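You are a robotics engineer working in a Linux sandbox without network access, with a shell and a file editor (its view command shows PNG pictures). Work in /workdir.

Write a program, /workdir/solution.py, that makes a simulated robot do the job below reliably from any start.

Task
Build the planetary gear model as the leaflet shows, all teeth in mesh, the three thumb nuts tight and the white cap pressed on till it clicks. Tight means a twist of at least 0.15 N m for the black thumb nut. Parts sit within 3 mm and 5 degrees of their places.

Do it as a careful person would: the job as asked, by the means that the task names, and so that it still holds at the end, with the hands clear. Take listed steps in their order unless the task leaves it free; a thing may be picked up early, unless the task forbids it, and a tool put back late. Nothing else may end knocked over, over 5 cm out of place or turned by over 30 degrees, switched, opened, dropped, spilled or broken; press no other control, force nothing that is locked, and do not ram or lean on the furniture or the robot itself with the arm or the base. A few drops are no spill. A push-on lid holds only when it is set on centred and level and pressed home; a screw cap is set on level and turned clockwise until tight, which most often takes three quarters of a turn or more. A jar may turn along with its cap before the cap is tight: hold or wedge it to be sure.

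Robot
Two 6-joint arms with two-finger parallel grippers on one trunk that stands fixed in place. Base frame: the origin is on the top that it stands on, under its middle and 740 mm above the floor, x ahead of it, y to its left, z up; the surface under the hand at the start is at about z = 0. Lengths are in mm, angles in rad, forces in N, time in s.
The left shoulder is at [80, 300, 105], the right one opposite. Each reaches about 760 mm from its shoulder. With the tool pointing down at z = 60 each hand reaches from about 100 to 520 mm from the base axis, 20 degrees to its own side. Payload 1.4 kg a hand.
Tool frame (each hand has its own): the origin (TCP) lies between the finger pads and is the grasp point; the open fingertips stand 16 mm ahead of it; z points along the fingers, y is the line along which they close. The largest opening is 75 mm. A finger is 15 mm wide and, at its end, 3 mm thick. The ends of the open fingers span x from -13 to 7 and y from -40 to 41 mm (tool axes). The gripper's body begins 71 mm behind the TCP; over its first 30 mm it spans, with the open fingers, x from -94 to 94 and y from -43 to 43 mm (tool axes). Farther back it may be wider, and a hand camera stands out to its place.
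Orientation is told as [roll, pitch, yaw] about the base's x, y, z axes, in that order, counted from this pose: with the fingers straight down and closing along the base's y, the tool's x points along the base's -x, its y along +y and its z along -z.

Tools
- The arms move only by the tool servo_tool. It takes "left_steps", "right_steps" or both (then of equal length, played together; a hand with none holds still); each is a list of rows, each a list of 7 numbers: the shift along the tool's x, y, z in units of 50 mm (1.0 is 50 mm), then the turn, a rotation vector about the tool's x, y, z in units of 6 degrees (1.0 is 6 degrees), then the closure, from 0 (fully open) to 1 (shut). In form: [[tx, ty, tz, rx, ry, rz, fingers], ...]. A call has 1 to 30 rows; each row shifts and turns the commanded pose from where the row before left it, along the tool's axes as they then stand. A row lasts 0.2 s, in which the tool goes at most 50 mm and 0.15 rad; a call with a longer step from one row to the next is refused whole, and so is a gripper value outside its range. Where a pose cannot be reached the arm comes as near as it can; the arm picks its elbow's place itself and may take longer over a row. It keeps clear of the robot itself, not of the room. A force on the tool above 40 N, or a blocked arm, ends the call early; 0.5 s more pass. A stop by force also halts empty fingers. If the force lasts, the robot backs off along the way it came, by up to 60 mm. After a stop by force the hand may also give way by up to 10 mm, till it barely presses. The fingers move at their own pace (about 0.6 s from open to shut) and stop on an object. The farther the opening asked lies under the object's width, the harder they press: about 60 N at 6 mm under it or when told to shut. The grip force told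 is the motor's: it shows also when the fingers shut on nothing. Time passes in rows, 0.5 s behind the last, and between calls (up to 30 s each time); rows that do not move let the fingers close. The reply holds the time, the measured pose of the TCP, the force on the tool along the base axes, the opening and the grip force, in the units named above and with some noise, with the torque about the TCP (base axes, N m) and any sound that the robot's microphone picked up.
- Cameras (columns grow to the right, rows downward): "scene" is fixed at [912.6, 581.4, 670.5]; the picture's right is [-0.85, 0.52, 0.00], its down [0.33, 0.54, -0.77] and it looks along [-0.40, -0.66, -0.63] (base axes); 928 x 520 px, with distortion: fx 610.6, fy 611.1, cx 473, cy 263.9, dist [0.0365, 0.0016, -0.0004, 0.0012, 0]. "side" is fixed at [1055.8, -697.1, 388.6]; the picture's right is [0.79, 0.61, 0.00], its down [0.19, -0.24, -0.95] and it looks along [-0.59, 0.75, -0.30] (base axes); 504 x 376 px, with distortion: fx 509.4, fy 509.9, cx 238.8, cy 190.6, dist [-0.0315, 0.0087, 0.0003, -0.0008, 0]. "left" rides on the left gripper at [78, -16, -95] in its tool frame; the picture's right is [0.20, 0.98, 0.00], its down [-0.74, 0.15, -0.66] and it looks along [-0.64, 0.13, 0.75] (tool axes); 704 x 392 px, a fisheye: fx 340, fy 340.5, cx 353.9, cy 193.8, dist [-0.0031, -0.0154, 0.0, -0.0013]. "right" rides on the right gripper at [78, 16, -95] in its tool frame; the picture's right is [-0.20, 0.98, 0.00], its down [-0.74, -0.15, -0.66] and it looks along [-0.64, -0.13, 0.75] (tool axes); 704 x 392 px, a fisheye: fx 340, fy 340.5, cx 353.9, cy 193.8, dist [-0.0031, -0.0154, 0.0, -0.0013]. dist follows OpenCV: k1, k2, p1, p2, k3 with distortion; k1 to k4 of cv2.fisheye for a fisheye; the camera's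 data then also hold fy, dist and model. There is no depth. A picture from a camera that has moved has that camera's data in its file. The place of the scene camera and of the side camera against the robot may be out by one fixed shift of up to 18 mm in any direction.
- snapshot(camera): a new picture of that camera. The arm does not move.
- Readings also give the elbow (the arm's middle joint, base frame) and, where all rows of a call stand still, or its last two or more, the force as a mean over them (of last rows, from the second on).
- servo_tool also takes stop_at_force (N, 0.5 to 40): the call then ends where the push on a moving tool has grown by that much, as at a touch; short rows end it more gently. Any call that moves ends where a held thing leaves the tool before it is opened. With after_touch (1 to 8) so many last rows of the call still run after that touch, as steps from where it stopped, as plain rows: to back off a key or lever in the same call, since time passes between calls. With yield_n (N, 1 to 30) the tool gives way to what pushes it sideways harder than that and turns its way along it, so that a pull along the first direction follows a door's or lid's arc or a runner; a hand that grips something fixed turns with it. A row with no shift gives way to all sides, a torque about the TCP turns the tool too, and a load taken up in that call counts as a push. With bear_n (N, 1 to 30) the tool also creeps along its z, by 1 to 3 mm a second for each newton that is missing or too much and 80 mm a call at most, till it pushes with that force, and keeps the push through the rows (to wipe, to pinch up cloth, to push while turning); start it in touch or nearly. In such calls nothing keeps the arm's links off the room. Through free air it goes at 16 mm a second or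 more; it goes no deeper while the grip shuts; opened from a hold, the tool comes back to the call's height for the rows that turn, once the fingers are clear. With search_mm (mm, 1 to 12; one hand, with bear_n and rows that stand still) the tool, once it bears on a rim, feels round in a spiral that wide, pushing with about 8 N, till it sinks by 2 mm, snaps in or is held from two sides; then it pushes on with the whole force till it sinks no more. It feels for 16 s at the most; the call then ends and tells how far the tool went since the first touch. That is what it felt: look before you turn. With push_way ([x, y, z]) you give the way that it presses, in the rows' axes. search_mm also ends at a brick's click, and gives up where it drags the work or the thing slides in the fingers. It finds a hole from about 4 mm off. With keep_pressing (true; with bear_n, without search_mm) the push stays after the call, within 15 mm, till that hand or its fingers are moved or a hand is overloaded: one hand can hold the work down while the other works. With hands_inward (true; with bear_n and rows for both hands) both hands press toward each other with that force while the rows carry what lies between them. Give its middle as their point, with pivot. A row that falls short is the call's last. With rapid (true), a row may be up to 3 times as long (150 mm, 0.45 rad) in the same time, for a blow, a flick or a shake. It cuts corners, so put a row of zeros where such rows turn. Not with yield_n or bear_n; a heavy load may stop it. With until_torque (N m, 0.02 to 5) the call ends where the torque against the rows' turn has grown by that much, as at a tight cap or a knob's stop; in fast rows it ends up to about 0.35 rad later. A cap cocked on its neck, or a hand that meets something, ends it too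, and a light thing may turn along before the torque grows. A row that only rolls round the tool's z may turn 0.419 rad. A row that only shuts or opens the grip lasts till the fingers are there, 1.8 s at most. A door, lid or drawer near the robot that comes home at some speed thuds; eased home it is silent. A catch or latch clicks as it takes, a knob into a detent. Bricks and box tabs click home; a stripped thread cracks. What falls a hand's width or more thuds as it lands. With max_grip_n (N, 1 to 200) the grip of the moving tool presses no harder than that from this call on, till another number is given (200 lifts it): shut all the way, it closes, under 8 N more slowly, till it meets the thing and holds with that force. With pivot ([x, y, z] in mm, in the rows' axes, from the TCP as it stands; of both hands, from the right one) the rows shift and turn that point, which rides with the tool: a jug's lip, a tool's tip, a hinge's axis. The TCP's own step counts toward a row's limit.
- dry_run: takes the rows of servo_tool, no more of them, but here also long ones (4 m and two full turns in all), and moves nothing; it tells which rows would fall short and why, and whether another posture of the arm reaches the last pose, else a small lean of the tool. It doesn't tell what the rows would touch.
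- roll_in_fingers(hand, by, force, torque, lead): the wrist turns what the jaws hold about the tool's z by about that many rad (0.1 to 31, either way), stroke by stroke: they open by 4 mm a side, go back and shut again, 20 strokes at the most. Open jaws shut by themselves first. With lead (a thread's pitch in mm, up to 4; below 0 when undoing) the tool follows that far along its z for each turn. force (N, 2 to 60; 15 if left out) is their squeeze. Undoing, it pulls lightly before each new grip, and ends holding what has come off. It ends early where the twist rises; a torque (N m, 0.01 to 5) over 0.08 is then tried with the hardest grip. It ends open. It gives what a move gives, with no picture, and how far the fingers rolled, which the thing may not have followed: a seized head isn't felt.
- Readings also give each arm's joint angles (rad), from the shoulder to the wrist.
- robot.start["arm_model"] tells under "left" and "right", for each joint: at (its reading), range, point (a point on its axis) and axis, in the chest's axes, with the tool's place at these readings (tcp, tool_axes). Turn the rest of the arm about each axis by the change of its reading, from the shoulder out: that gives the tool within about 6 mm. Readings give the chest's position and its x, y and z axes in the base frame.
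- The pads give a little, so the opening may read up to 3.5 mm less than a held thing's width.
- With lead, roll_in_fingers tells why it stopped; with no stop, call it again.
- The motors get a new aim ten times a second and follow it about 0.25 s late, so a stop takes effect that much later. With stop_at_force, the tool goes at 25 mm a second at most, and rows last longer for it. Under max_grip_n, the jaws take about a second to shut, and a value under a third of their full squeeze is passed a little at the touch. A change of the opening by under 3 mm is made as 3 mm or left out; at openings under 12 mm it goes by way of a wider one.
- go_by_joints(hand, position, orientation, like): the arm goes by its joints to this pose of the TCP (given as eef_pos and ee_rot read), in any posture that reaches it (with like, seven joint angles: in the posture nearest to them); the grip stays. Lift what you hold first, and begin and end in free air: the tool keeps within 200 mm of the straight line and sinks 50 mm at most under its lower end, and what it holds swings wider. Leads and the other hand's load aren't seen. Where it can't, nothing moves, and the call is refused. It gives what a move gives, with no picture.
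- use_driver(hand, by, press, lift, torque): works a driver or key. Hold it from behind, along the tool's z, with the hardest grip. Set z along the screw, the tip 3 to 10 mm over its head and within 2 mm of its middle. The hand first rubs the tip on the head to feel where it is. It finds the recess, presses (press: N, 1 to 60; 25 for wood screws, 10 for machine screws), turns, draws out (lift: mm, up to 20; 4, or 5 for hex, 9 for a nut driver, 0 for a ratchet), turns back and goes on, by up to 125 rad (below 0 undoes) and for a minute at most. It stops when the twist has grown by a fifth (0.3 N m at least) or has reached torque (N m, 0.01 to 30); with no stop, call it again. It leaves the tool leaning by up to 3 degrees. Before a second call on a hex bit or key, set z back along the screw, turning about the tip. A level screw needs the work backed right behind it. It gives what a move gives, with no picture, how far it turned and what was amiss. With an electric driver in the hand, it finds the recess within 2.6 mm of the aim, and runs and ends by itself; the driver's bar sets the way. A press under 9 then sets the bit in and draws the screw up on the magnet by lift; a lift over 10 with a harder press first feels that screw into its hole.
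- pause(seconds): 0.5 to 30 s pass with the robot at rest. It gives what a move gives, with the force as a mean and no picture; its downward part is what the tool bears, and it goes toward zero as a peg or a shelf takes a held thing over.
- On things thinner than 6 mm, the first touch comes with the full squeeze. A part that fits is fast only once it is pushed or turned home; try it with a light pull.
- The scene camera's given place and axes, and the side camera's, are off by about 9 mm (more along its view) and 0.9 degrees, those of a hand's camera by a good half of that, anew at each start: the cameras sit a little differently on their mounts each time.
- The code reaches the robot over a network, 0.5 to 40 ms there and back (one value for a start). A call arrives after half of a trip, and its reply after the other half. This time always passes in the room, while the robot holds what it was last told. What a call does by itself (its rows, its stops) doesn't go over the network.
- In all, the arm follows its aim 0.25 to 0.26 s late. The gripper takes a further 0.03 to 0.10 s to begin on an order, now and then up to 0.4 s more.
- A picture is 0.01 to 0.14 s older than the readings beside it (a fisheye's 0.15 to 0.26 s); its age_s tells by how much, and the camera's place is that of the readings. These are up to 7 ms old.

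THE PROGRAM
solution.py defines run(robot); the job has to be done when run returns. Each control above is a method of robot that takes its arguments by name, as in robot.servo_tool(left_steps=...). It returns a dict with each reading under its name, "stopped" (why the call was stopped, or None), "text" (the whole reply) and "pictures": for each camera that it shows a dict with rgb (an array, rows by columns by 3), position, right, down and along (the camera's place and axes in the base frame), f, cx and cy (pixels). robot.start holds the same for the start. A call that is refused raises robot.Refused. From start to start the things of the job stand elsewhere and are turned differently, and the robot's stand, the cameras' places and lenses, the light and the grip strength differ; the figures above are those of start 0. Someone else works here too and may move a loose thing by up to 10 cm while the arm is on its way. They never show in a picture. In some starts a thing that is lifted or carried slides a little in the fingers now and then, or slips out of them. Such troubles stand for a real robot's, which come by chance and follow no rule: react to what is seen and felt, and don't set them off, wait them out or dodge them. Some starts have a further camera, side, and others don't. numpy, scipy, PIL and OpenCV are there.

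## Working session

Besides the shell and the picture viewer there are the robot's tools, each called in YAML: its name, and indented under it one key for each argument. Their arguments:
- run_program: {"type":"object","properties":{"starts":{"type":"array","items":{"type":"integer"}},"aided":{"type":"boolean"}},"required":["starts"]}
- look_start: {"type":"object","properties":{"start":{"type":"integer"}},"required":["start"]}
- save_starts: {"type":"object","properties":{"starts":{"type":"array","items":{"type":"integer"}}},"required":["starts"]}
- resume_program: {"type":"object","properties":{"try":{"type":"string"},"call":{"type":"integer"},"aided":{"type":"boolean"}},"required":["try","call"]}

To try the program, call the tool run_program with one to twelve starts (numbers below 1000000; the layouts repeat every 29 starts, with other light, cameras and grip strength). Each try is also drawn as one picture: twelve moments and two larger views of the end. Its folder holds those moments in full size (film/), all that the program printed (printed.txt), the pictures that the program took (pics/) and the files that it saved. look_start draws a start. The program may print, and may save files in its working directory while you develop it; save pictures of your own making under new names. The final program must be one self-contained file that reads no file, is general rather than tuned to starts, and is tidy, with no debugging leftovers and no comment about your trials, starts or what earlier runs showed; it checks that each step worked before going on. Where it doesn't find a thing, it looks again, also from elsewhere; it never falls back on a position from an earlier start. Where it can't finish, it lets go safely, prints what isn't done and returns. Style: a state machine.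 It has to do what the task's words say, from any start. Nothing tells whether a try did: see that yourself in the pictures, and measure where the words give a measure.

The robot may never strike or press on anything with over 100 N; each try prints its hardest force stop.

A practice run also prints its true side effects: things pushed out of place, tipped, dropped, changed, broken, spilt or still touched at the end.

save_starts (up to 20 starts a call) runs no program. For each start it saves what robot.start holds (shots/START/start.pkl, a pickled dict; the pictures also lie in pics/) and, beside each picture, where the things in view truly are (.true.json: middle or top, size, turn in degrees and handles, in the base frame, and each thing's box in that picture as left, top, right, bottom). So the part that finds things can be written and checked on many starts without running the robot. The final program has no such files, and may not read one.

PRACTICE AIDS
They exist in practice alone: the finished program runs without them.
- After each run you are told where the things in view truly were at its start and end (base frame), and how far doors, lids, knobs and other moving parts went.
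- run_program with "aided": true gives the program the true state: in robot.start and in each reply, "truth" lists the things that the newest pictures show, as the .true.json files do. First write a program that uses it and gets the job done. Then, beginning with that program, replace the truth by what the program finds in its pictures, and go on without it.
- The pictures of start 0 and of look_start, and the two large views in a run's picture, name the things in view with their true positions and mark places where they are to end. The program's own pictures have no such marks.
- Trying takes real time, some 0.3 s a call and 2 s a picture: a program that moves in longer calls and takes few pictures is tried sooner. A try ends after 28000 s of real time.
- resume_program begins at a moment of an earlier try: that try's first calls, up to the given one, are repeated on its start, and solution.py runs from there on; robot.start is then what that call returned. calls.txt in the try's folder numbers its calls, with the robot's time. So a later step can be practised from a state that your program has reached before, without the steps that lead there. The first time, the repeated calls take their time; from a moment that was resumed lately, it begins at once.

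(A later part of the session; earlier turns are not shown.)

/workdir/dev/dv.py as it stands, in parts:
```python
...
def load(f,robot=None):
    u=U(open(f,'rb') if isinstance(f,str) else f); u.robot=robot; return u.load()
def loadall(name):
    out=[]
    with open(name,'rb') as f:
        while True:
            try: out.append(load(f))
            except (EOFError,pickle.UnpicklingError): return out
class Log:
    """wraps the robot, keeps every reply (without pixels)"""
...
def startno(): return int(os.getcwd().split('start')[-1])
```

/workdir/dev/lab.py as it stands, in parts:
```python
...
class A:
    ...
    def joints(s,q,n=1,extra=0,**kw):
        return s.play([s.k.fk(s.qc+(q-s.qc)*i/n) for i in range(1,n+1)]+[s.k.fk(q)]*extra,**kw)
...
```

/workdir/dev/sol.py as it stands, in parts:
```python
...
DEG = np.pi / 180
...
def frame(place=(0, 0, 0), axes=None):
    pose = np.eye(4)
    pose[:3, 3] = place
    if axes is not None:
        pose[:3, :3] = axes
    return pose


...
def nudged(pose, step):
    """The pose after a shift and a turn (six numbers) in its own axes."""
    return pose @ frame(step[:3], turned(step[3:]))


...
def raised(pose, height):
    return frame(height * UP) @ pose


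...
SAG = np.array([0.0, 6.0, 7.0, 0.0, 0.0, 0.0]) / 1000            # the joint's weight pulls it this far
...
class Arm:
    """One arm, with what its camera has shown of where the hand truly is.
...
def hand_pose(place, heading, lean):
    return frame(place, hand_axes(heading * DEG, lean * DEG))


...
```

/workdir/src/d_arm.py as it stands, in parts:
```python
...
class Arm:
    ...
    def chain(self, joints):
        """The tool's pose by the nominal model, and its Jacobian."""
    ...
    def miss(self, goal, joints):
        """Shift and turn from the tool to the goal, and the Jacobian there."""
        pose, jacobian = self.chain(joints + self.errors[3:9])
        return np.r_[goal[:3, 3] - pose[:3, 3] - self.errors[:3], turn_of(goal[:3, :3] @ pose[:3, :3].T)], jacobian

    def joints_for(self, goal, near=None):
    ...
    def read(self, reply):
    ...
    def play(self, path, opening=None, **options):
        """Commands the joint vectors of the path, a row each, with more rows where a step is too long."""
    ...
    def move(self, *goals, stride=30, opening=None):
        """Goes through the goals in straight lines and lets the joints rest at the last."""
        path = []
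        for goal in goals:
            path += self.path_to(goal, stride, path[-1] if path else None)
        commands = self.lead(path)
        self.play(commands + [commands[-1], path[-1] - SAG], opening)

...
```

run_program:
  starts: [0,1,2,3,4]
  aided: true

```text
start 0: the program ran to its end; ended at 73 s after 42 calls; force stops 0; side effects: none; picture: runs/014_start0/film.png
truly, at the start (base frame, mm): sealed bearing middle [555.0, 125.0, 13.0], turned 90.0 degrees; sealed bearing middle [555.0, -240.0, 13.0], turned 90.0 degrees; sealed bearing middle [555.0, -300.0, 13.0], turned 90.0 degrees; sealed bearing middle [555.0, -360.0, 13.0], turned 90.0 degrees; sun gear middle [375.0, 135.0, 39.0], turned 90.0 degrees; planet gear middle [370.0, -170.0, 18.0], turned 90.0 degrees; planet gear middle [455.0, -170.0, 18.0], turned 90.0 degrees; planet gear middle [540.0, -170.0, 18.0], turned 90.0 degrees; ring gear middle [415.0, -312.0, 19.0], turned 90.0 degrees; planet carrier middle [394.0, 275.0, 20.0], turned 90.0 degrees; hand wheel middle [470.0, 140.0, 16.0], turned 90.0 degrees; black thumb nut middle [555.0, 195.0, 16.0], turned 90.0 degrees; black thumb nut middle [555.0, 255.0, 16.0], turned 90.0 degrees; black thumb nut middle [555.0, 315.0, 16.0], turned 90.0 degrees; shaft cap middle [495.0, 235.0, 16.0], turned 90.0 degrees; gear model base middle [460.0, -20.0, 34.0], turned 90.0 degrees
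truly, at the end (base frame, mm): sealed bearing middle [555.0, 125.0, 13.0], turned 90.0 degrees; sealed bearing middle [555.0, -240.0, 13.0], turned 90.0 degrees; sealed bearing middle [555.0, -300.0, 13.0], turned 90.0 degrees; sealed bearing middle [555.0, -360.0, 13.0], turned 90.0 degrees; sun gear middle [375.0, 135.0, 39.0], turned 90.0 degrees; planet gear middle [370.0, -170.0, 18.0], turned 90.0 degrees; planet gear middle [455.0, -170.0, 18.0], turned 90.0 degrees; planet gear middle [540.0, -170.0, 18.0], turned 90.0 degrees; ring gear middle [415.0, -312.0, 19.0], turned 90.0 degrees; planet carrier middle [394.0, 275.0, 20.0], turned 90.0 degrees; hand wheel middle [470.0, 140.0, 16.0], turned 90.0 degrees; black thumb nut middle [555.0, 195.0, 16.0], turned 90.0 degrees; black thumb nut middle [555.0, 255.0, 16.0], turned 90.0 degrees; black thumb nut middle [555.0, 315.0, 16.0], turned 90.0 degrees; shaft cap middle [495.0, 235.0, 16.0], turned 90.0 degrees; gear model leaflet middle [212.0, 146.0, 133.0], turned 89.0 degrees
1.98   9.58] [ 0.69 -0.45  5.85]
    #32 LEAFLET 0.94/288 [262.75 -54.09  -4.37] d[-7.1  65.87 -4.37] [ 0.19 -0.5  12.93]
## 32 take_stock  t=49 real=63
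## 33 choose_job  t=49 real=67
## 33 change_arms bearing [-45.   0.] t=49 real=67
    #35 LEAFLET 0.97/288 [289.67 -30.23   9.57] d[8.93 8.51 9.57] [ 0.66 -0.53 -0.01]
    settle True 1 [-2.14  1.67  0.49] [ 0.73 -0.18  0.58] q2 1.71
    #40 LEAFLET 0.97/288 [290.04 -30.15   9.76] d[9.28 8.63 9.76] [ 0.59 -0.13  0.19]
^^^^^^^^^^^^^
  File "/workdir/dev/sol.py", line 629, in move
    path += self.path_to(goal, stride, path[-1] if path else None)
            ~~~~~~~~~~~~^^^^^^^^^^^^^^^^^^^^^^^^^^^^^^^^^^^^^^^^^^
  File "/workdir/dev/sol.py", line 615, in path_to
    joints = self.joints_for(nudged(pose, step * share), joints)
  File "/workdir/dev/sol.py", line 545, in joints_for
    raise Trouble(f"the {self.side} arm cannot reach {goal[:3, 3].round()}")
sol.Trouble: the right arm cannot reach [129. 125. 305.]

END call 42 t=73 real=94

start 1: the program ran to its end; ended at 260 s after 217 calls; force stops 0; side effects: none; picture: runs/014_start1/film.png
truly, at the start (base frame, mm): sealed bearing middle [555.0, 125.0, 13.0], turned 90.0 degrees; sealed bearing middle [555.0, -240.0, 13.0], turned 90.0 degrees; sealed bearing middle [555.0, -300.0, 13.0], turned 90.0 degrees; sealed bearing middle [555.0, -360.0, 13.0], turned 90.0 degrees; sun gear middle [375.0, 135.0, 39.0], turned 90.0 degrees; planet gear middle [370.0, -170.0, 18.0], turned 90.0 degrees; planet gear middle [455.0, -170.0, 18.0], turned 90.0 degrees; planet gear middle [540.0, -170.0, 18.0], turned 90.0 degrees; ring gear middle [415.0, -312.0, 19.0], turned 90.0 degrees; planet carrier middle [394.0, 275.0, 20.0], turned 90.0 degrees; hand wheel middle [470.0, 140.0, 16.0], turned 90.0 degrees; black thumb nut middle [555.0, 195.0, 16.0], turned 90.0 degrees; black thumb nut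 middle [555.0, 255.0, 16.0], turned 90.0 degrees; black thumb nut middle [555.0, 315.0, 16.0], turned 90.0 degrees; shaft cap middle [495.0, 235.0, 16.0], turned 90.0 degrees; gear model base middle [460.0, -20.0, 34.0], turned 90.0 degrees
truly, at the end (base frame, mm): sealed bearing middle [555.0, 125.0, 13.0], turned 90.0 degrees; sealed bearing middle [555.0, -240.0, 13.0], turned 90.0 degrees; sealed bearing middle [555.0, -300.0, 13.0], turned 90.0 degrees; sealed bearing middle [555.0, -360.0, 13.0], turned 90.0 degrees; sun gear middle [375.0, 135.0, 39.0], turned 90.0 degrees; planet gear middle [370.0, -170.0, 18.0], turned 90.0 degrees; planet gear middle [455.0, -170.0, 18.0], turned 90.0 degrees; planet gear middle [540.0, -170.0, 18.0], turned 90.0 degrees; ring gear middle [415.0, -312.0, 19.0], turned 90.0 degrees; planet carrier middle [455.0, -25.0, 61.0], turned 92.0 degrees; hand wheel middle [470.0, 140.0, 16.0], turned 90.0 degrees; black thumb nut middle [422.0, -26.0, 71.0], turned 28.0 degrees; black thumb nut middle [555.0, 255.0, 16.0], turned 90.0 degrees; black thumb nut middle [555.0, 315.0, 16.0], turned 90.0 degrees; shaft cap middle [495.0, 235.0, 16.0], turned 90.0 degrees; gear model base middle [460.0, -20.0, 34.0], turned 90.0 degrees
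15 -1.23 -0.  ] [-0.09  0.   -0.05]
    #214 NUT 0.54/56 [409.75 -35.94  69.76] d[-0.27 -0.29  0.16] [-0.22  0.1   0.  ]
   => off [ 3.43  1.68 51.35] tip [-0.83  0.  ] yaw 0.9 F [-6.9  4.7 -2.4] w 22.4 TRUE [4. 1.] z 50.6 yaw 25.0 tilt 2 base [460. -20.  34.]
   turned 35 [-2.76 -1.33 -7.03] [0.87 0.71 0.52] M [-0.03  0.02 -0.06] F [-2.9  4.4 -0.7] w 34.4
  [217] stopped in row 1 (left hand): the held thing left the tool; the commanded pose is now the measured one
             ~~~~~~^^^^^^
  File "/workdir/dev/sol.py", line 696, in grip
    self.play([self.aim] * (6 if force < 200 else 2), opening, max_grip_n=force)
    ~~~~~~~~~^^^^^^^^^^^^^^^^^^^^^^^^^^^^^^^^^^^^^^^^^^^^^^^^^^^^^^^^^^^^^^^^^^^
  File "/workdir/dev/sol.py", line 602, in play
    raise Trouble(f"the {self.side} arm was stopped: {reply['stopped']}")
sol.Trouble: the left arm was stopped: stopped in row 1 (left hand): the held thing left the tool; the commanded pose is now the measured one

END call 217 t=260 real=527

start 2: the program ran to its end; ended at 181 s after 139 calls; force stops 0; side effects: pg base is still touched; pg bearing0 is still touched; picture: runs/014_start2/film.png
truly, at the start (base frame, mm): sealed bearing middle [555.0, 125.0, 13.0], turned 90.0 degrees; sealed bearing middle [555.0, -240.0, 13.0], turned 90.0 degrees; sealed bearing middle [555.0, -300.0, 13.0], turned 90.0 degrees; sealed bearing middle [555.0, -360.0, 13.0], turned 90.0 degrees; sun gear middle [375.0, 135.0, 39.0], turned 90.0 degrees; planet gear middle [370.0, -170.0, 18.0], turned 90.0 degrees; planet gear middle [455.0, -170.0, 18.0], turned 90.0 degrees; planet gear middle [540.0, -170.0, 18.0], turned 90.0 degrees; ring gear middle [415.0, -312.0, 19.0], turned 90.0 degrees; planet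 carrier middle [394.0, 275.0, 20.0], turned 90.0 degrees; hand wheel middle [470.0, 140.0, 16.0], turned 90.0 degrees; black thumb nut middle [555.0, 195.0, 16.0], turned 90.0 degrees; black thumb nut middle [555.0, 255.0, 16.0], turned 90.0 degrees; black thumb nut middle [555.0, 315.0, 16.0], turned 90.0 degrees; shaft cap middle [495.0, 235.0, 16.0], turned 90.0 degrees; gear model base middle [460.0, -20.0, 34.0], turned 90.0 degrees
truly, at the end (base frame, mm): sealed bearing middle [461.0, -20.0, 24.0], turned 71.0 degrees; sealed bearing middle [555.0, -240.0, 13.0], turned 90.0 degrees; sealed bearing middle [555.0, -300.0, 13.0], turned 90.0 degrees; sealed bearing middle [555.0, -360.0, 13.0], turned 90.0 degrees; sun gear middle [375.0, 135.0, 39.0], turned 90.0 degrees; planet gear middle [370.0, -170.0, 18.0], turned 90.0 degrees; planet gear middle [455.0, -170.0, 18.0], turned 90.0 degrees; planet gear middle [540.0, -170.0, 18.0], turned 90.0 degrees; ring gear middle [415.0, -312.0, 19.0], turned 90.0 degrees; planet carrier middle [394.0, 275.0, 20.0], turned 90.0 degrees; hand wheel middle [470.0, 140.0, 16.0], turned 90.0 degrees; black thumb nut middle [555.0, 195.0, 16.0], turned 90.0 degrees; black thumb nut middle [555.0, 255.0, 16.0], turned 90.0 degrees; black thumb nut middle [555.0, 315.0, 16.0], turned 90.0 degrees; shaft cap middle [495.0, 235.0, 16.0], turned 90.0 degrees; gear model base middle [460.0, -20.0, 34.0], turned 90.0 degrees
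t 0 base [460. -20.  33.]
    #138 PLATE 0.75/264 [435.94 -30.39  13.07] d[-2.73  3.65 -5.33] [0.6  0.79 0.05]
    #138 BEARING 0.90/112 [435.94 -30.29  15.6 ] d[-0.24  0.02  0.36] [-0.36  0.11 -0.  ]
   => off [-0.34  0.41  2.16] tip [ 0.02 -0.02] yaw 0.1 F [ 0.1 -1.  25.5] w 26.6 TRUE [0. 0.] z 1.6 yaw 71.0 tilt 0 base [460. -20.  33.]
  [139] stopped in row 7 (left hand): the arm was blocked (hand on something outside); the commanded pose is now the measured one
^^^
  File "/workdir/dev/sol.py", line 652, in press
    self.play(list(np.linspace(self.aim, command, rows + 1)[1:]) + [command] * 2)
    ~~~~~~~~~^^^^^^^^^^^^^^^^^^^^^^^^^^^^^^^^^^^^^^^^^^^^^^^^^^^^^^^^^^^^^^^^^^^^
  File "/workdir/dev/sol.py", line 602, in play
    raise Trouble(f"the {self.side} arm was stopped: {reply['stopped']}")
sol.Trouble: the left arm was stopped: stopped in row 7 (left hand): the arm was blocked (hand on something outside); the commanded pose is now the measured one

END call 139 t=181 real=314

start 3: the program ran to its end; ended at 147 s after 105 calls; force stops 0; side effects: pg base is still touched; pg bearing0 is still touched; picture: runs/014_start3/film.png
truly, at the start (base frame, mm): sealed bearing middle [555.0, 125.0, 13.0], turned 90.0 degrees; sealed bearing middle [555.0, -240.0, 13.0], turned 90.0 degrees; sealed bearing middle [555.0, -300.0, 13.0], turned 90.0 degrees; sealed bearing middle [555.0, -360.0, 13.0], turned 90.0 degrees; sun gear middle [375.0, 135.0, 39.0], turned 90.0 degrees; planet gear middle [370.0, -170.0, 18.0], turned 90.0 degrees; planet gear middle [455.0, -170.0, 18.0], turned 90.0 degrees; planet gear middle [540.0, -170.0, 18.0], turned 90.0 degrees; ring gear middle [415.0, -312.0, 19.0], turned 90.0 degrees; planet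 carrier middle [394.0, 275.0, 20.0], turned 90.0 degrees; hand wheel middle [470.0, 140.0, 16.0], turned 90.0 degrees; black thumb nut middle [555.0, 195.0, 16.0], turned 90.0 degrees; black thumb nut middle [555.0, 255.0, 16.0], turned 90.0 degrees; black thumb nut middle [555.0, 315.0, 16.0], turned 90.0 degrees; shaft cap middle [495.0, 235.0, 16.0], turned 90.0 degrees; gear model base middle [460.0, -20.0, 34.0], turned 90.0 degrees
truly, at the end (base frame, mm): sealed bearing middle [416.0, -20.0, 24.0], turned 68.0 degrees; sealed bearing middle [555.0, -240.0, 13.0], turned 90.0 degrees; sealed bearing middle [555.0, -300.0, 13.0], turned 90.0 degrees; sealed bearing middle [555.0, -360.0, 13.0], turned 90.0 degrees; sun gear middle [375.0, 135.0, 39.0], turned 90.0 degrees; planet gear middle [370.0, -170.0, 18.0], turned 90.0 degrees; planet gear middle [455.0, -170.0, 18.0], turned 90.0 degrees; planet gear middle [540.0, -170.0, 18.0], turned 90.0 degrees; ring gear middle [415.0, -312.0, 19.0], turned 90.0 degrees; planet carrier middle [394.0, 275.0, 20.0], turned 90.0 degrees; hand wheel middle [470.0, 140.0, 16.0], turned 90.0 degrees; black thumb nut middle [555.0, 195.0, 16.0], turned 90.0 degrees; black thumb nut middle [555.0, 255.0, 16.0], turned 90.0 degrees; black thumb nut middle [555.0, 315.0, 16.0], turned 90.0 degrees; shaft cap middle [495.0, 235.0, 16.0], turned 90.0 degrees; gear model base middle [460.0, -20.0, 33.0], turned 90.0 degrees
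 26.7 TRUE [ 0. -0.] z 6.6 yaw 68.0 tilt 0 base [460. -20.  34.]
    #102 PLATE 0.83/290 [459.    -7.79  13.19] d[-2.5   2.07 -5.21] [ 0.74  0.56 -0.18]
    #102 BEARING 0.94/120 [413.96  -7.45  16.07] d[-0.02 -0.02  0.2 ] [-0.11  0.09 -0.  ]
   => off [-0.31  0.15  2.04] tip [0.07 0.19] yaw 0.1 F [-0.5  0.8 25. ] w 26.7 TRUE [ 1. -0.] z 1.6 yaw 68.0 tilt 0 base [460. -20.  33.]
    #105 PLATE 0.43/304 [459.49  -8.1   14.92] d[-2.    1.77 -3.48] [ 0.23  0.58 -0.07]
le "/workdir/dev/sol.py", line 1142, in push_home
    self.sight()
    ~~~~~~~~~~^^
  File "/workdir/dev/dv.py", line 60, in g2
    v=sight(b,*x,**k); T=inv(b.base)@b.arm.tool@b.held; print('   => off',b.offset(),'tip',T[:2,2]/DEG,'yaw %.1f'%(wrap(yaw_of(T)-b.yaw)/DEG),'F',b.arm.force,'w',b.arm.opening,truth(b)); return v
  File "/workdir/dev/sol.py", line 1075, in sight
    raise Trouble("the plate does not show in the hand's picture")
sol.Trouble: the plate does not show in the hand's picture

END call 105 t=147 real=266

start 4: the program ran to its end; ended at 161 s after 106 calls; force stops 0; side effects: none; picture: runs/014_start4/film.png
truly, at the start (base frame, mm): sealed bearing middle [555.0, 125.0, 13.0], turned 90.0 degrees; sealed bearing middle [555.0, -240.0, 13.0], turned 90.0 degrees; sealed bearing middle [555.0, -300.0, 13.0], turned 90.0 degrees; sealed bearing middle [555.0, -360.0, 13.0], turned 90.0 degrees; sun gear middle [375.0, 135.0, 39.0], turned 90.0 degrees; planet gear middle [370.0, -170.0, 18.0], turned 90.0 degrees; planet gear middle [455.0, -170.0, 18.0], turned 90.0 degrees; planet gear middle [540.0, -170.0, 18.0], turned 90.0 degrees; ring gear middle [415.0, -312.0, 19.0], turned 90.0 degrees; planet carrier middle [394.0, 275.0, 20.0], turned 90.0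 degrees; hand wheel middle [470.0, 140.0, 16.0], turned 90.0 degrees; black thumb nut middle [555.0, 195.0, 16.0], turned 90.0 degrees; black thumb nut middle [555.0, 255.0, 16.0], turned 90.0 degrees; black thumb nut middle [555.0, 315.0, 16.0], turned 90.0 degrees; shaft cap middle [495.0, 235.0, 16.0], turned 90.0 degrees; gear model base middle [460.0, -20.0, 34.0], turned 90.0 degrees
truly, at the end (base frame, mm): sealed bearing middle [555.0, 125.0, 13.0], turned 90.0 degrees; sealed bearing middle [555.0, -240.0, 13.0], turned 90.0 degrees; sealed bearing middle [555.0, -300.0, 13.0], turned 90.0 degrees; sealed bearing middle [555.0, -360.0, 13.0], turned 90.0 degrees; sun gear middle [375.0, 135.0, 39.0], turned 90.0 degrees; planet gear middle [370.0, -170.0, 18.0], turned 90.0 degrees; planet gear middle [455.0, -170.0, 18.0], turned 90.0 degrees; planet gear middle [540.0, -170.0, 18.0], turned 90.0 degrees; ring gear middle [415.0, -312.0, 19.0], turned 90.0 degrees; planet carrier middle [394.0, 275.0, 20.0], turned 90.0 degrees; hand wheel middle [470.0, 140.0, 16.0], turned 90.0 degrees; black thumb nut middle [555.0, 195.0, 16.0], turned 90.0 degrees; black thumb nut middle [555.0, 255.0, 16.0], turned 90.0 degrees; black thumb nut middle [415.0, -20.0, 58.0], turned -58.0 degrees; shaft cap middle [495.0, 235.0, 16.0], turned 90.0 degrees; gear model base middle [460.0, -20.0, 34.0], turned 90.0 degrees
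[-3.35 -0.42 -5.84] [-0.85  2.21 -0.02]
   => off [ 0.49 -0.78 31.45] tip [ 0.62 -1.2 ] yaw 0.1 F [-6.   2.6 -0.7] w 23.0 TRUE [ 0. -0.] z 32.6 yaw -58.0 tilt 0 base [460. -20.  34.]
   turned 35 [-0.84 -1.5  -5.33] [0.75 0.62 0.58] M [-0.05  0.02 -0.03] F [-2.3  3.4 -1.8] w 34.0
   turned -35 [-0.43  0.48 -6.89] [ 0.4   1.13 -0.46] M [-0.02 -0.08  0.05] F [-4.8  2.7 -1.6] w 0.0
    #106 PLATE 0.87/335 [457.37 -12.06  18.42] d[-1.39 -0.29  0.02] [-0.19  0.07 -0.06]
 "/workdir/dev/dv.py", line 60, in g2
    v=sight(b,*x,**k); T=inv(b.base)@b.arm.tool@b.held; print('   => off',b.offset(),'tip',T[:2,2]/DEG,'yaw %.1f'%(wrap(yaw_of(T)-b.yaw)/DEG),'F',b.arm.force,'w',b.arm.opening,truth(b)); return v
  File "/workdir/dev/sol.py", line 1077, in sight
    self.see_held(view, 1)
    ~~~~~~~~~~~~~^^^^^^^^^
  File "/workdir/dev/sol.py", line 1058, in see_held
    raise Trouble(f"the {part.name} is not in the fingers")
sol.Trouble: the thumb nut is not in the fingers

END call 106 t=161 real=267
```

```bash
cd /workdir/runs; sed -n '/## .* change_arms/,$p' 014_start2/printed.txt | cut -c1-190 | head -80; echo; grep -E "=>|##|\[[0-9]+\] " 014_start3/printed.txt | cut -c1-190 | tail -14
```

```text
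## 33 change_arms bearing [0 0] t=49 real=68
    #35 LEAFLET 1.00/288 [271.1  -29.5    2.61] d[2.57 2.5  2.61] [ 0.09 -0.73 -0.  ]
    settle True 2 [-1.26 -2.55 -2.26] [ 0.4  -0.62  0.22] q2 1.79
    #41 LEAFLET 0.98/288 [272.83 -29.83   2.78] d[4.27 2.07 2.78] [ 0.17 -0.11 -0.48]
    #47 LEAFLET 1.00/288 [ 285.61 -124.42    2.25] d[5.09 5.58 2.25] [ 0.03 -0.68  0.28]
    #52 PLATE 0.86/234 [439.12 -33.48  21.52] d[0.47 0.58 3.12] [-0.13 -0.5   0.19]
    #55 PLATE 0.84/126 [441.79 -29.94  19.02] d[3.12 4.13 0.62] [ 0.03 -0.23  0.41]
    #58 PLATE 0.88/208 [438.22 -35.06  19.81] d[-0.43 -1.01  1.41] [-0.06 -0.01  0.01]
## 58 find_part bearing [0 0] t=95 real=119
    #61 BEARING 0.96/188 [535.23 113.14   9.86] d[0.58 0.2  0.86] [ 0.03 -0.19 -0.  ]
## 61 take_part bearing [0 0] t=100 real=124
    #64 BEARING 0.97/188 [534.36 113.79   9.58] d[-0.87  0.65 -0.28] [ 0.05 -0.13 -0.  ]
    settle False 4 [-0.1   1.14 -2.16] [-0.48 -0.49  0.32] q2 0.77
    #73 BEARING 1.00/147 [535.28 113.03  23.58] d[-0.32 -0.05 -0.15] [-0.18 -0.43 -0.  ]
## 73 carry_part bearing [0 0] t=114 real=152
    #76 PLATE 0.83/261 [438.53 -34.79  18.61] d[-0.12 -0.73  0.21] [ 0.12 -0.16  0.19]
    #76 BEARING 1.00/147 [441.27 -34.85  79.66] d[-0.1   0.07  0.06] [ 0.14  0.1  -0.  ]
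   => off [ 2.78 -0.15 61.08] tip [-0.69  0.77] yaw -0.6 F [-9.7  7.  -5.2] w 26.6 TRUE [ 3. -1.] z 60.6 yaw 71.0 tilt 1 base [460. -20.  34.]
## 76 thread_part bearing [0 0] t=118 real=160
    #79 PLATE 0.85/294 [437.11 -34.69  19.02] d[-1.54 -0.64  0.62] [-0.03 -0.08 -0.21]
    #79 BEARING 0.94/147 [439.97 -35.43  36.03] d[ 0.02 -0.04  0.  ] [-0.08  0.02 -0.  ]
   => off [ 2.48 -0.81 17.08] tip [0.08 0.16] yaw 0.0 F [ 0.8 -0.5 -1.1] w 26.6 TRUE [ 3. -1.] z 16.6 yaw 71.0 tilt 0 base [460. -20.  34.]
## 79 line_up bearing [0 0] t=122 real=168
    settle False 10 [-0.12 -0.23 -1.38] [-0.37 -0.49 -0.1 ] q2 0.84
    #91 PLATE 0.80/292 [438.07 -33.71  18.46] d[-0.58  0.35  0.06] [ 0.    0.04 -0.  ]
    #91 BEARING 0.94/147 [437.64 -34.35  38.72] d[-0.02  0.    0.02] [-0.02 -0.01 -0.  ]
   => off [-0.56 -0.6  20.26] tip [ 0.39 -0.3 ] yaw -0.1 F [-2.4  2.3 -2.2] w 26.6 TRUE [ 0. -1.] z 19.6 yaw 71.0 tilt 1 base [460. -20.  34.]
    settle False 10 [-4.03  3.3  -6.77] [ 0.46  0.5  -0.12] q2 0.81
    #103 PLATE 0.84/285 [438.71 -33.55  18.56] d[0.06 0.51 0.16] [-0.05  0.04 -0.04]
    #103 BEARING 0.93/147 [442.48 -37.3   43.6 ] d[ 0.02  0.01 -0.02] [ 0.07  0.03 -0.  ]
   => off [ 3.8  -3.69 25.07] tip [-0.51  0.35] yaw 0.2 F [-6.3  4.8 -2.1] w 26.6 TRUE [ 4. -4.] z 24.6 yaw 71.0 tilt 0 base [460. -20.  34.]
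    settle False 10 [0.06 0.64 0.86] [-0.46 -0.7   0.08] q2 0.83
    #115 PLATE 0.82/293 [437.94 -34.29  18.76] d[-0.71 -0.24  0.36] [-0.05  0.04 -0.15]
    #115 BEARING 0.95/147 [438.58 -34.26  36.13] d[ 0.01 -0.01  0.03] [-0.26 -0.5  -0.  ]
   => off [ 0.55  0.01 17.41] tip [ 0.27 -0.03] yaw 0.0 F [-4.5  3.6 -2.5] w 26.6 TRUE [1. 0.] z 16.6 yaw 71.0 tilt 1 base [460. -20.  34.]
    settle True 5 [-0.07  0.22 -0.33] [-0.36 -0.34  0.01] q2 0.81
    #122 PLATE 0.82/294 [437.52 -34.82  18.5 ] d[-1.13 -0.77  0.1 ] [-0.05  0.01 -0.19]
    #122 BEARING 0.95/147 [438.14 -34.27  37.48] d[ 0.01 -0.02  0.01] [-0.08 -0.11 -0.  ]
   => off [ 0.49  0.48 18.98] tip [ 0.26 -0.24] yaw 0.1 F [-1.9  0.9 -1.9] w 26.6 TRUE [1. 0.] z 18.6 yaw 71.0 tilt 1 base [460. -20.  34.]
    settle True 2 [-0.05 -0.14 -0.84] [-0.47 -0.09 -0.  ] q2 0.82
    #126 PLATE 0.81/293 [437.47 -34.74  18.61] d[-1.18 -0.68  0.21] [-0.02  0.02 -0.15]
    #126 BEARING 0.95/147 [437.76 -34.63  37.66] d[ 0.  0. -0.] [ 0.01  0.01 -0.  ]
   => off [ 0.17  0.05 19.06] tip [ 0.09 -0.45] yaw -0.0 F [-0.9 -0.6  0.2] w 26.6 TRUE [0. 0.] z 18.6 yaw 71.0 tilt 1 base [460. -20.  34.]
## 126 push_home bearing [0 0] t=164 real=235
    #129 PLATE 0.79/292 [437.83 -34.09  18.22] d[-0.82 -0.03 -0.18] [-0.01  0.01 -0.05]
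    #129 BEARING 0.96/147 [438.03 -34.03  31.86] d[ 0.02  0.01 -0.03] [ 0.25  0.48 -0.  ]
   => off [ 0.1   0.07 13.62] tip [-0.24 -0.25] yaw -0.0 F [-1.1  0.9  2.2] w 26.6 TRUE [0. 0.] z 13.6 yaw 71.0 tilt 1 base [460. -20.  34.]
    #132 PLATE 0.79/284 [437.81 -32.82  16.9 ] d[-0.85  1.23 -1.5 ] [0.13 0.23 0.05]
    #132 BEARING 0.99/136 [438.07 -32.73  26.41] d[-0.07  0.03  0.04] [ 0.11 -0.   -0.  ]
   => off [0.11 0.22 9.39] tip [-0.34 -0.36] yaw -0.0 F [ 2.8 -3.1 13. ] w 26.6 TRUE [0. 0.] z 8.6 yaw 71.0 tilt 1 base [460. -20.  34.]
    #135 PLATE 0.78/265 [437.49 -31.7   15.79] d[-1.17  2.35 -2.61] [0.26 0.41 0.08]
    #135 BEARING 0.87/111 [437.59 -31.6   18.09] d[-0.26  0.06  0.15] [-0.07  0.18 -0.  ]
   => off [-0.08  0.31  2.1 ] tip [-0.15 -0.35] yaw 0.0 F [ 0.4 -0.7 18.8] w 26.6 TRUE [0. 0.] z 1.6 yaw 71.0 tilt 0 base [460. -20.  33.]
    #138 PLATE 0.75/264 [435.94 -30.39  13.07] d[-2.73  3.65 -5.33] [0.6  0.79 0.05]
    #138 BEARING 0.90/112 [435.94 -30.29  15.6 ] d[-0.24  0.02  0.36] [-0.36  0.11 -0.  ]
   => off [-0.34  0.41  2.16] tip [ 0.02 -0.02] yaw 0.1 F [ 0.1 -1.  25.5] w 26.6 TRUE [0. 0.] z 1.6 yaw 71.0 tilt 0 base [460. -20.  33.]
  [139] stopped in row 7 (left hand): the arm was blocked (hand on something outside); the commanded pose is now the measured one
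^^^
  File "/workdir/dev/sol.py", line 652, in press
    self.play(list(np.linspace(self.aim, command, rows + 1)[1:]) + [command] * 2)
    ~~~~~~~~~^^^^^^^^^^^^^^^^^^^^^^^^^^^^^^^^^^^^^^^^^^^^^^^^^^^^^^^^^^^^^^^^^^^^
  File "/workdir/dev/sol.py", line 602, in play
    raise Trouble(f"the {self.side} arm was stopped: {reply['stopped']}")
sol.Trouble: the left arm was stopped: stopped in row 7 (left hand): the arm was blocked (hand on something outside); the commanded pose is now the measured one

END call 139 t=181 real=314
                                                                                                                                                                                              

## 60 take_part bearing [-45.   0.] t=98 real=118
## 71 carry_part bearing [-45.   0.] t=111 real=142
   => off [-1.85  0.42 48.83] tip [ 0.67 -0.49] yaw -1.0 F [ 2.7 -2.1  1.6] w 26.7 TRUE [-2. -0.] z 47.6 yaw 68.0 tilt 1 base [460. -20.  34.]
## 74 thread_part bearing [-45.   0.] t=115 real=150
   => off [ 0.17 -0.25 23.36] tip [ 0.06 -0.19] yaw -0.4 F [ 1.5 -1.9  0.1] w 26.7 TRUE [ 0. -1.] z 22.6 yaw 68.0 tilt 1 base [460. -20.  34.]
## 80 line_up bearing [-45.   0.] t=121 real=160
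   => off [ 0.63  0.27 22.28] tip [ 0.11 -0.38] yaw -0.3 F [-2.1  1.1 -1.2] w 26.7 TRUE [ 1. -0.] z 21.6 yaw 68.0 tilt 1 base [460. -20.  34.]
   => off [-0.25 -0.11 22.72] tip [ 0.45 -0.09] yaw -0.0 F [-2.   1.6 -1.6] w 26.7 TRUE [ 0. -0.] z 21.6 yaw 68.0 tilt 1 base [460. -20.  34.]
## 90 push_home bearing [-45.   0.] t=130 real=175
   => off [ 0.17  0.02 16.81] tip [-0.35  0.56] yaw -0.1 F [ 3.4 -2.5  6.3] w 26.7 TRUE [ 0. -0.] z 16.6 yaw 68.0 tilt 0 base [460. -20.  34.]
   => off [ 0.22  0.12 14.83] tip [-0.34  0.59] yaw -0.1 F [ 3.  -2.4 15.5] w 26.7 TRUE [ 0. -0.] z 14.6 yaw 68.0 tilt 0 base [460. -20.  34.]
   => off [-0.24  0.18  6.89] tip [-0.21  0.35] yaw -0.0 F [-0.5  0.5 15.4] w 26.7 TRUE [ 0. -0.] z 6.6 yaw 68.0 tilt 0 base [460. -20.  34.]
   => off [-0.31  0.15  2.04] tip [0.07 0.19] yaw 0.1 F [-0.5  0.8 25. ] w 26.7 TRUE [ 1. -0.] z 1.6 yaw 68.0 tilt 0 base [460. -20.  33.]
    v=sight(b,*x,**k); T=inv(b.base)@b.arm.tool@b.held; print('   => off',b.offset(),'tip',T[:2,2]/DEG,'yaw %.1f'%(wrap(yaw_of(T)-b.yaw)/DEG),'F',b.arm.force,'w',b.arm.opening,truth(b)); ret
```

```bash
cd /workdir/dev; cat > lag.py <<'E'
from dv import *
class R: pass
def cmds(run,side,ck=None):
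    """yield n,kw,q_before,commands,q_after"""
    L=loadall(run+'/log.pkl'); n0,_,b=load(sorted(glob.glob(run+'/ck/*'))[0]); a=[x for x in b.arms if x.side==side][0]; a.errors=np.zeros(15)
    T=a.chain(a.aim)[0]; q=a.aim.copy()
    for n,name,kw,o in L:
        if name=='snapshot': continue
        C=[]; q0=a.joints.copy()
        for r in kw.get(side+'_steps',[]):
            T=nudged(T,np.r_[np.array(r[:3])*50,np.array(r[3:6])*6*DEG]); q=a.joints_for(T,q); C.append(q)
        a.read(o)
        if o['stopped'] and C: q=a.joints.copy(); T=a.chain(q)[0]
        yield n,name,kw,q0,np.array(C),a.joints.copy(),o
if __name__=='__main__':
    I=lambda v:' '.join('%5.0f'%(x*1000) for x in v)
    for n,name,kw,q0,C,q,o in cmds(sys.argv[1],sys.argv[2]):
        if not int(sys.argv[3])<=n<=int(sys.argv[4]): continue
        if len(C)==2 and kw.get('rapid'): print(n,'P pulse',I(C[0]-q0+SAG),'| moved',I(q-q0))
        elif len(C)>2: print(n,'M%2d lag '%len(C),I(C[-2]-q+SAG),'| moved',I(q-q0),'| lastv',I(C[-3]-C[-4]) if len(C)>3 else '')
        elif name=='pause' and np.abs(q-q0).max()>.0008: print(n,'  pause drift',I(q-q0))
E
python3 lag.py ../runs/014_start2 left 48 127
```

```text
48 M 3 lag    -11    -1     9   -12   -18   -16 | moved     0    -0    -0    -0    -1     0 | lastv 
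49 M 5 lag    -10  -112   -13    -4   -15   -10 | moved   -20   641   -45   -17    -8   -49 | lastv    -5   133   -16    -2    -1   -11
50 M14 lag      6    34   -20   -15    20   -17 | moved   679   407  -456  -256    15    59 | lastv    39    76  -110    10     1   -24
53 M10 lag     -8    30    -4    23    25    28 | moved   -39   134  -249   248   332   656 | lastv    -7    39   -69    63    36    89
54   pause drift    -0     1    -1     0     0    -0
56 M16 lag     -8    -1    -1     8   -26   -22 | moved    -7  -183   357  -294  -651 -1225 | lastv    -0    17   -28    36   -50   -98
57   pause drift    -0    -0    -0     2     0    -0
59 M13 lag     -5    33   -22    26    19    16 | moved  -282   237  -323   180   291   505 | lastv    -0    45   -26    16    -0     0
60   pause drift     0     1    -3     2    -0     0
62 M 7 lag     -8    30    24   -24    16     8 | moved    -1    33    64   -67     0    -0 | lastv    -1    11    10   -12     1     1
65 P pulse   -19    60     0    40     0     0 | moved    -0    14     0    10    -1    -0
66 P pulse   -25    -0     0    -0    -0    -0 | moved    -3     1    -4     1    -0     0
67 P pulse     0    49     0    -0    49    -0 | moved     2     9   -11     2    12     0
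68 P pulse   -22    -0     0    34    -0    -0 | moved    -2     2    -6    10     0    -0
69 M 6 lag     -3   -27    30   -28    -7     9 | moved    -2   -17    90   -84    -2     0 | lastv    -1    -5    24   -22    -1     1
70 M 6 lag     -2    -8    15    -8    -2     4 | moved    -0     0    -1     2     0    -0 | lastv     0     0     0     0     0     0
71 M 5 lag     -1     1     3    12     0    -0 | moved     1     8   -70    60    -0     0 | lastv     0     3   -18    17     0    -0
74 M12 lag      6    27     4    16     6    11 | moved   328   -40  -148   177    -3    -4 | lastv    -0   103  -117    84     1    -4
75   pause drift    -0     2    -5     4     0    -0
77 M13 lag      3   -26    19   -18    13    15 | moved     3   -26   220  -176     1     5 | lastv     0    -0    15   -13     1     1
80 P pulse    11   -47     0    34    -0    -0 | moved     0     4   -18    15    -1     0
81 P pulse    14    43     0    26    35    22 | moved    -1     2    -5     9     1    -0
82 P pulse    19   -70    65   -72    -0    -0 | moved     1    -5    14   -17    -0     0
83 P pulse    20    -0     0    29    37     0 | moved     3     1    -1     4     6     0
84 P pulse    -0   -59     0    29    -0    31 | moved    -2    -1    -0     0     1     2
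85 P pulse    19    -0     0    36     0     0 | moved     2    -0    -0     9    -0     0
86 P pulse     0    -0     0    -0   -33     0 | moved    -0     0    -0    -0     0    -0
87 P pulse    -0    -0     0    -0   -37    -0 | moved    -0    -0    -0    -0    -2    -0
88 P pulse    16    -0     0    23     0     0 | moved     0     0    -5     2    -0     0
89 P pulse   -18    43     0    24   -34   -22 | moved    -1     2    -2     5     0    -0
92 P pulse   -19    45     0   -34   -36   -23 | moved    -2     1    -4     2    -2    -2
93 P pulse     0   -73    70   -84     0    -0 | moved     2   -10    19   -24     2    -0
94 P pulse     0    46     0    29    33    -0 | moved    -0     2    -3     6     2    -0
95 P pulse     0    47     0    27     0    -0 | moved    -1     1    -2     1    -0     0
96 P pulse    -0    48     0    34   -38     0 | moved    -0    -1     2     3    -2    -0
97 P pulse     0    54     0    30     0    34 | moved     0    -0     0     0    -0     6
98 P pulse     0    58     0    32     0    -0 | moved     2     4     0     5     2    -0
99 P pulse    -0    -0     0   -46     0   -33 | moved    -0     0    -5    -2     0    -6
100 P pulse   -16    56     0    27     0    -0 | moved    -0     4   -11     3     0    -0
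101 P pulse   -16   -62    50    -0     0    28 | moved    -1     2   -19     3    -2     4
104 P pulse     0   -85    82   -88     0   -36 | moved     2    -7    18   -21     1    -7
105 P pulse   -19    -0    69    40     0    27 | moved    -1     1    -2    17    -0     3
106 P pulse   -19    -0    73   -51     0     0 | moved     0    -1    17   -12    -0     0
107 P pulse   -21    -0     0    27    -0    -0 | moved    -0     0    -5     8     0    -0
108 P pulse   -22    55     0    19   -38    22 | moved     0     7     0     0    -2     2
109 P pulse   -22   -74     0    24   -35   -25 | moved    -2    -8    -1    -0     0    -3
110 P pulse    -0    53     0    31     0    -0 | moved     1     3    -2     1    -0     0
111 P pulse   -20    52     0    38   -36    21 | moved     1    -0     2     6     0     1
112 P pulse   -22    56     0   -43   -38    20 | moved    -1     1    -1   -14    -2     0
113 P pulse   -20    56     0    45    32    21 | moved    -1    10   -11    19     0    -0
116 P pulse    -0   -68     0    23    -0    30 | moved     0    -5    -1     1    -0     4
117 P pulse     0    51     0    27     0    -0 | moved     1     9   -12     9     0    -0
118 P pulse     0    -0     0    20     0   -30 | moved    -0     1    -4     2    -1    -4
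119 P pulse    17    45     0    23    36    -0 | moved     1    -0    -0    -0     4    -0
120 P pulse     0    48     0    31     0    -0 | moved     1     1     1     4    -0     0
121   pause drift    -0    -1     1    -1     0    -0
123 P pulse    17    48     0    -0     0    -0 | moved     2     1    -2     2    -0     0
124 P pulse     0    49     0    -0    34    -0 | moved     1    -2     4    -2     5    -0
125   pause drift     0     1    -1     1    -0     0
127 M11 lag     -1    -2    36   -47    -8     1 | moved    -1   -32    84   -68    -0     0 | lastv     0     0     9    -8     0     0
```

```bash
cd /workdir; cat > solution.py <<'E'
import sys; sys.path.insert(0,'/workdir/dev')
from dv import *
I=lambda v:' '.join('%5.1f'%(x*1000) for x in v)
def run(robot):
    r=Log(robot); a=Arm(r,'left' if startno()%2==0 else 'right'); s=a.outwards; rng=np.random.default_rng(1)
    G=hand_pose((570,s*440,60),s*15,28); a.move(hand_pose((480,s*400,130),s*15,20),G)
    least=np.array([3,5,6,6,6,6])/1000; D=np.array([6,27,22,22,18,15])/1000
    for back,rows,up in((4,3,2),(8,4,2),(4,6,2)):
        corr=np.zeros(6); print('cfg',back,rows,up)
        for k in range(14):
            if k>=8 and k%2==0: T=frame(rng.normal(0,.7,3))@G
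            elif k<8: T=G
            q=a.joints_for(T); b=a.joints_for(raised(T,back))-q; sg=np.where(b>0,1,-1); 
            if k==0: sg0=sg
            sg=sg0; b=sg*np.maximum(np.abs(b),least)
            top=q+b+sg*D-SAG+corr
            path=[top]*up+[q+b*(1-(i+1)/rows)-sg*D-SAG+corr for i in range(rows)]; path+=[path[-1],q-SAG+corr]
            if k==7:
                a.play(path[:up]); print('    top',I(a.joints-q),' wanted',I(b),a.miss(T,a.joints)[0][:3]); path=path[up:]
            a.play(path,rapid=True); e=q-a.joints; m=a.miss(T,a.joints)[0]
            print(k,I(e),'|',m[:3],m[3:]/DEG)
            if k<3 or k>=8: corr+=e*(1 if k==0 else .8)
        print('corr',I(corr),'q2',q[2])
    print(' '*1500)
E
```

```text
(no output)
```

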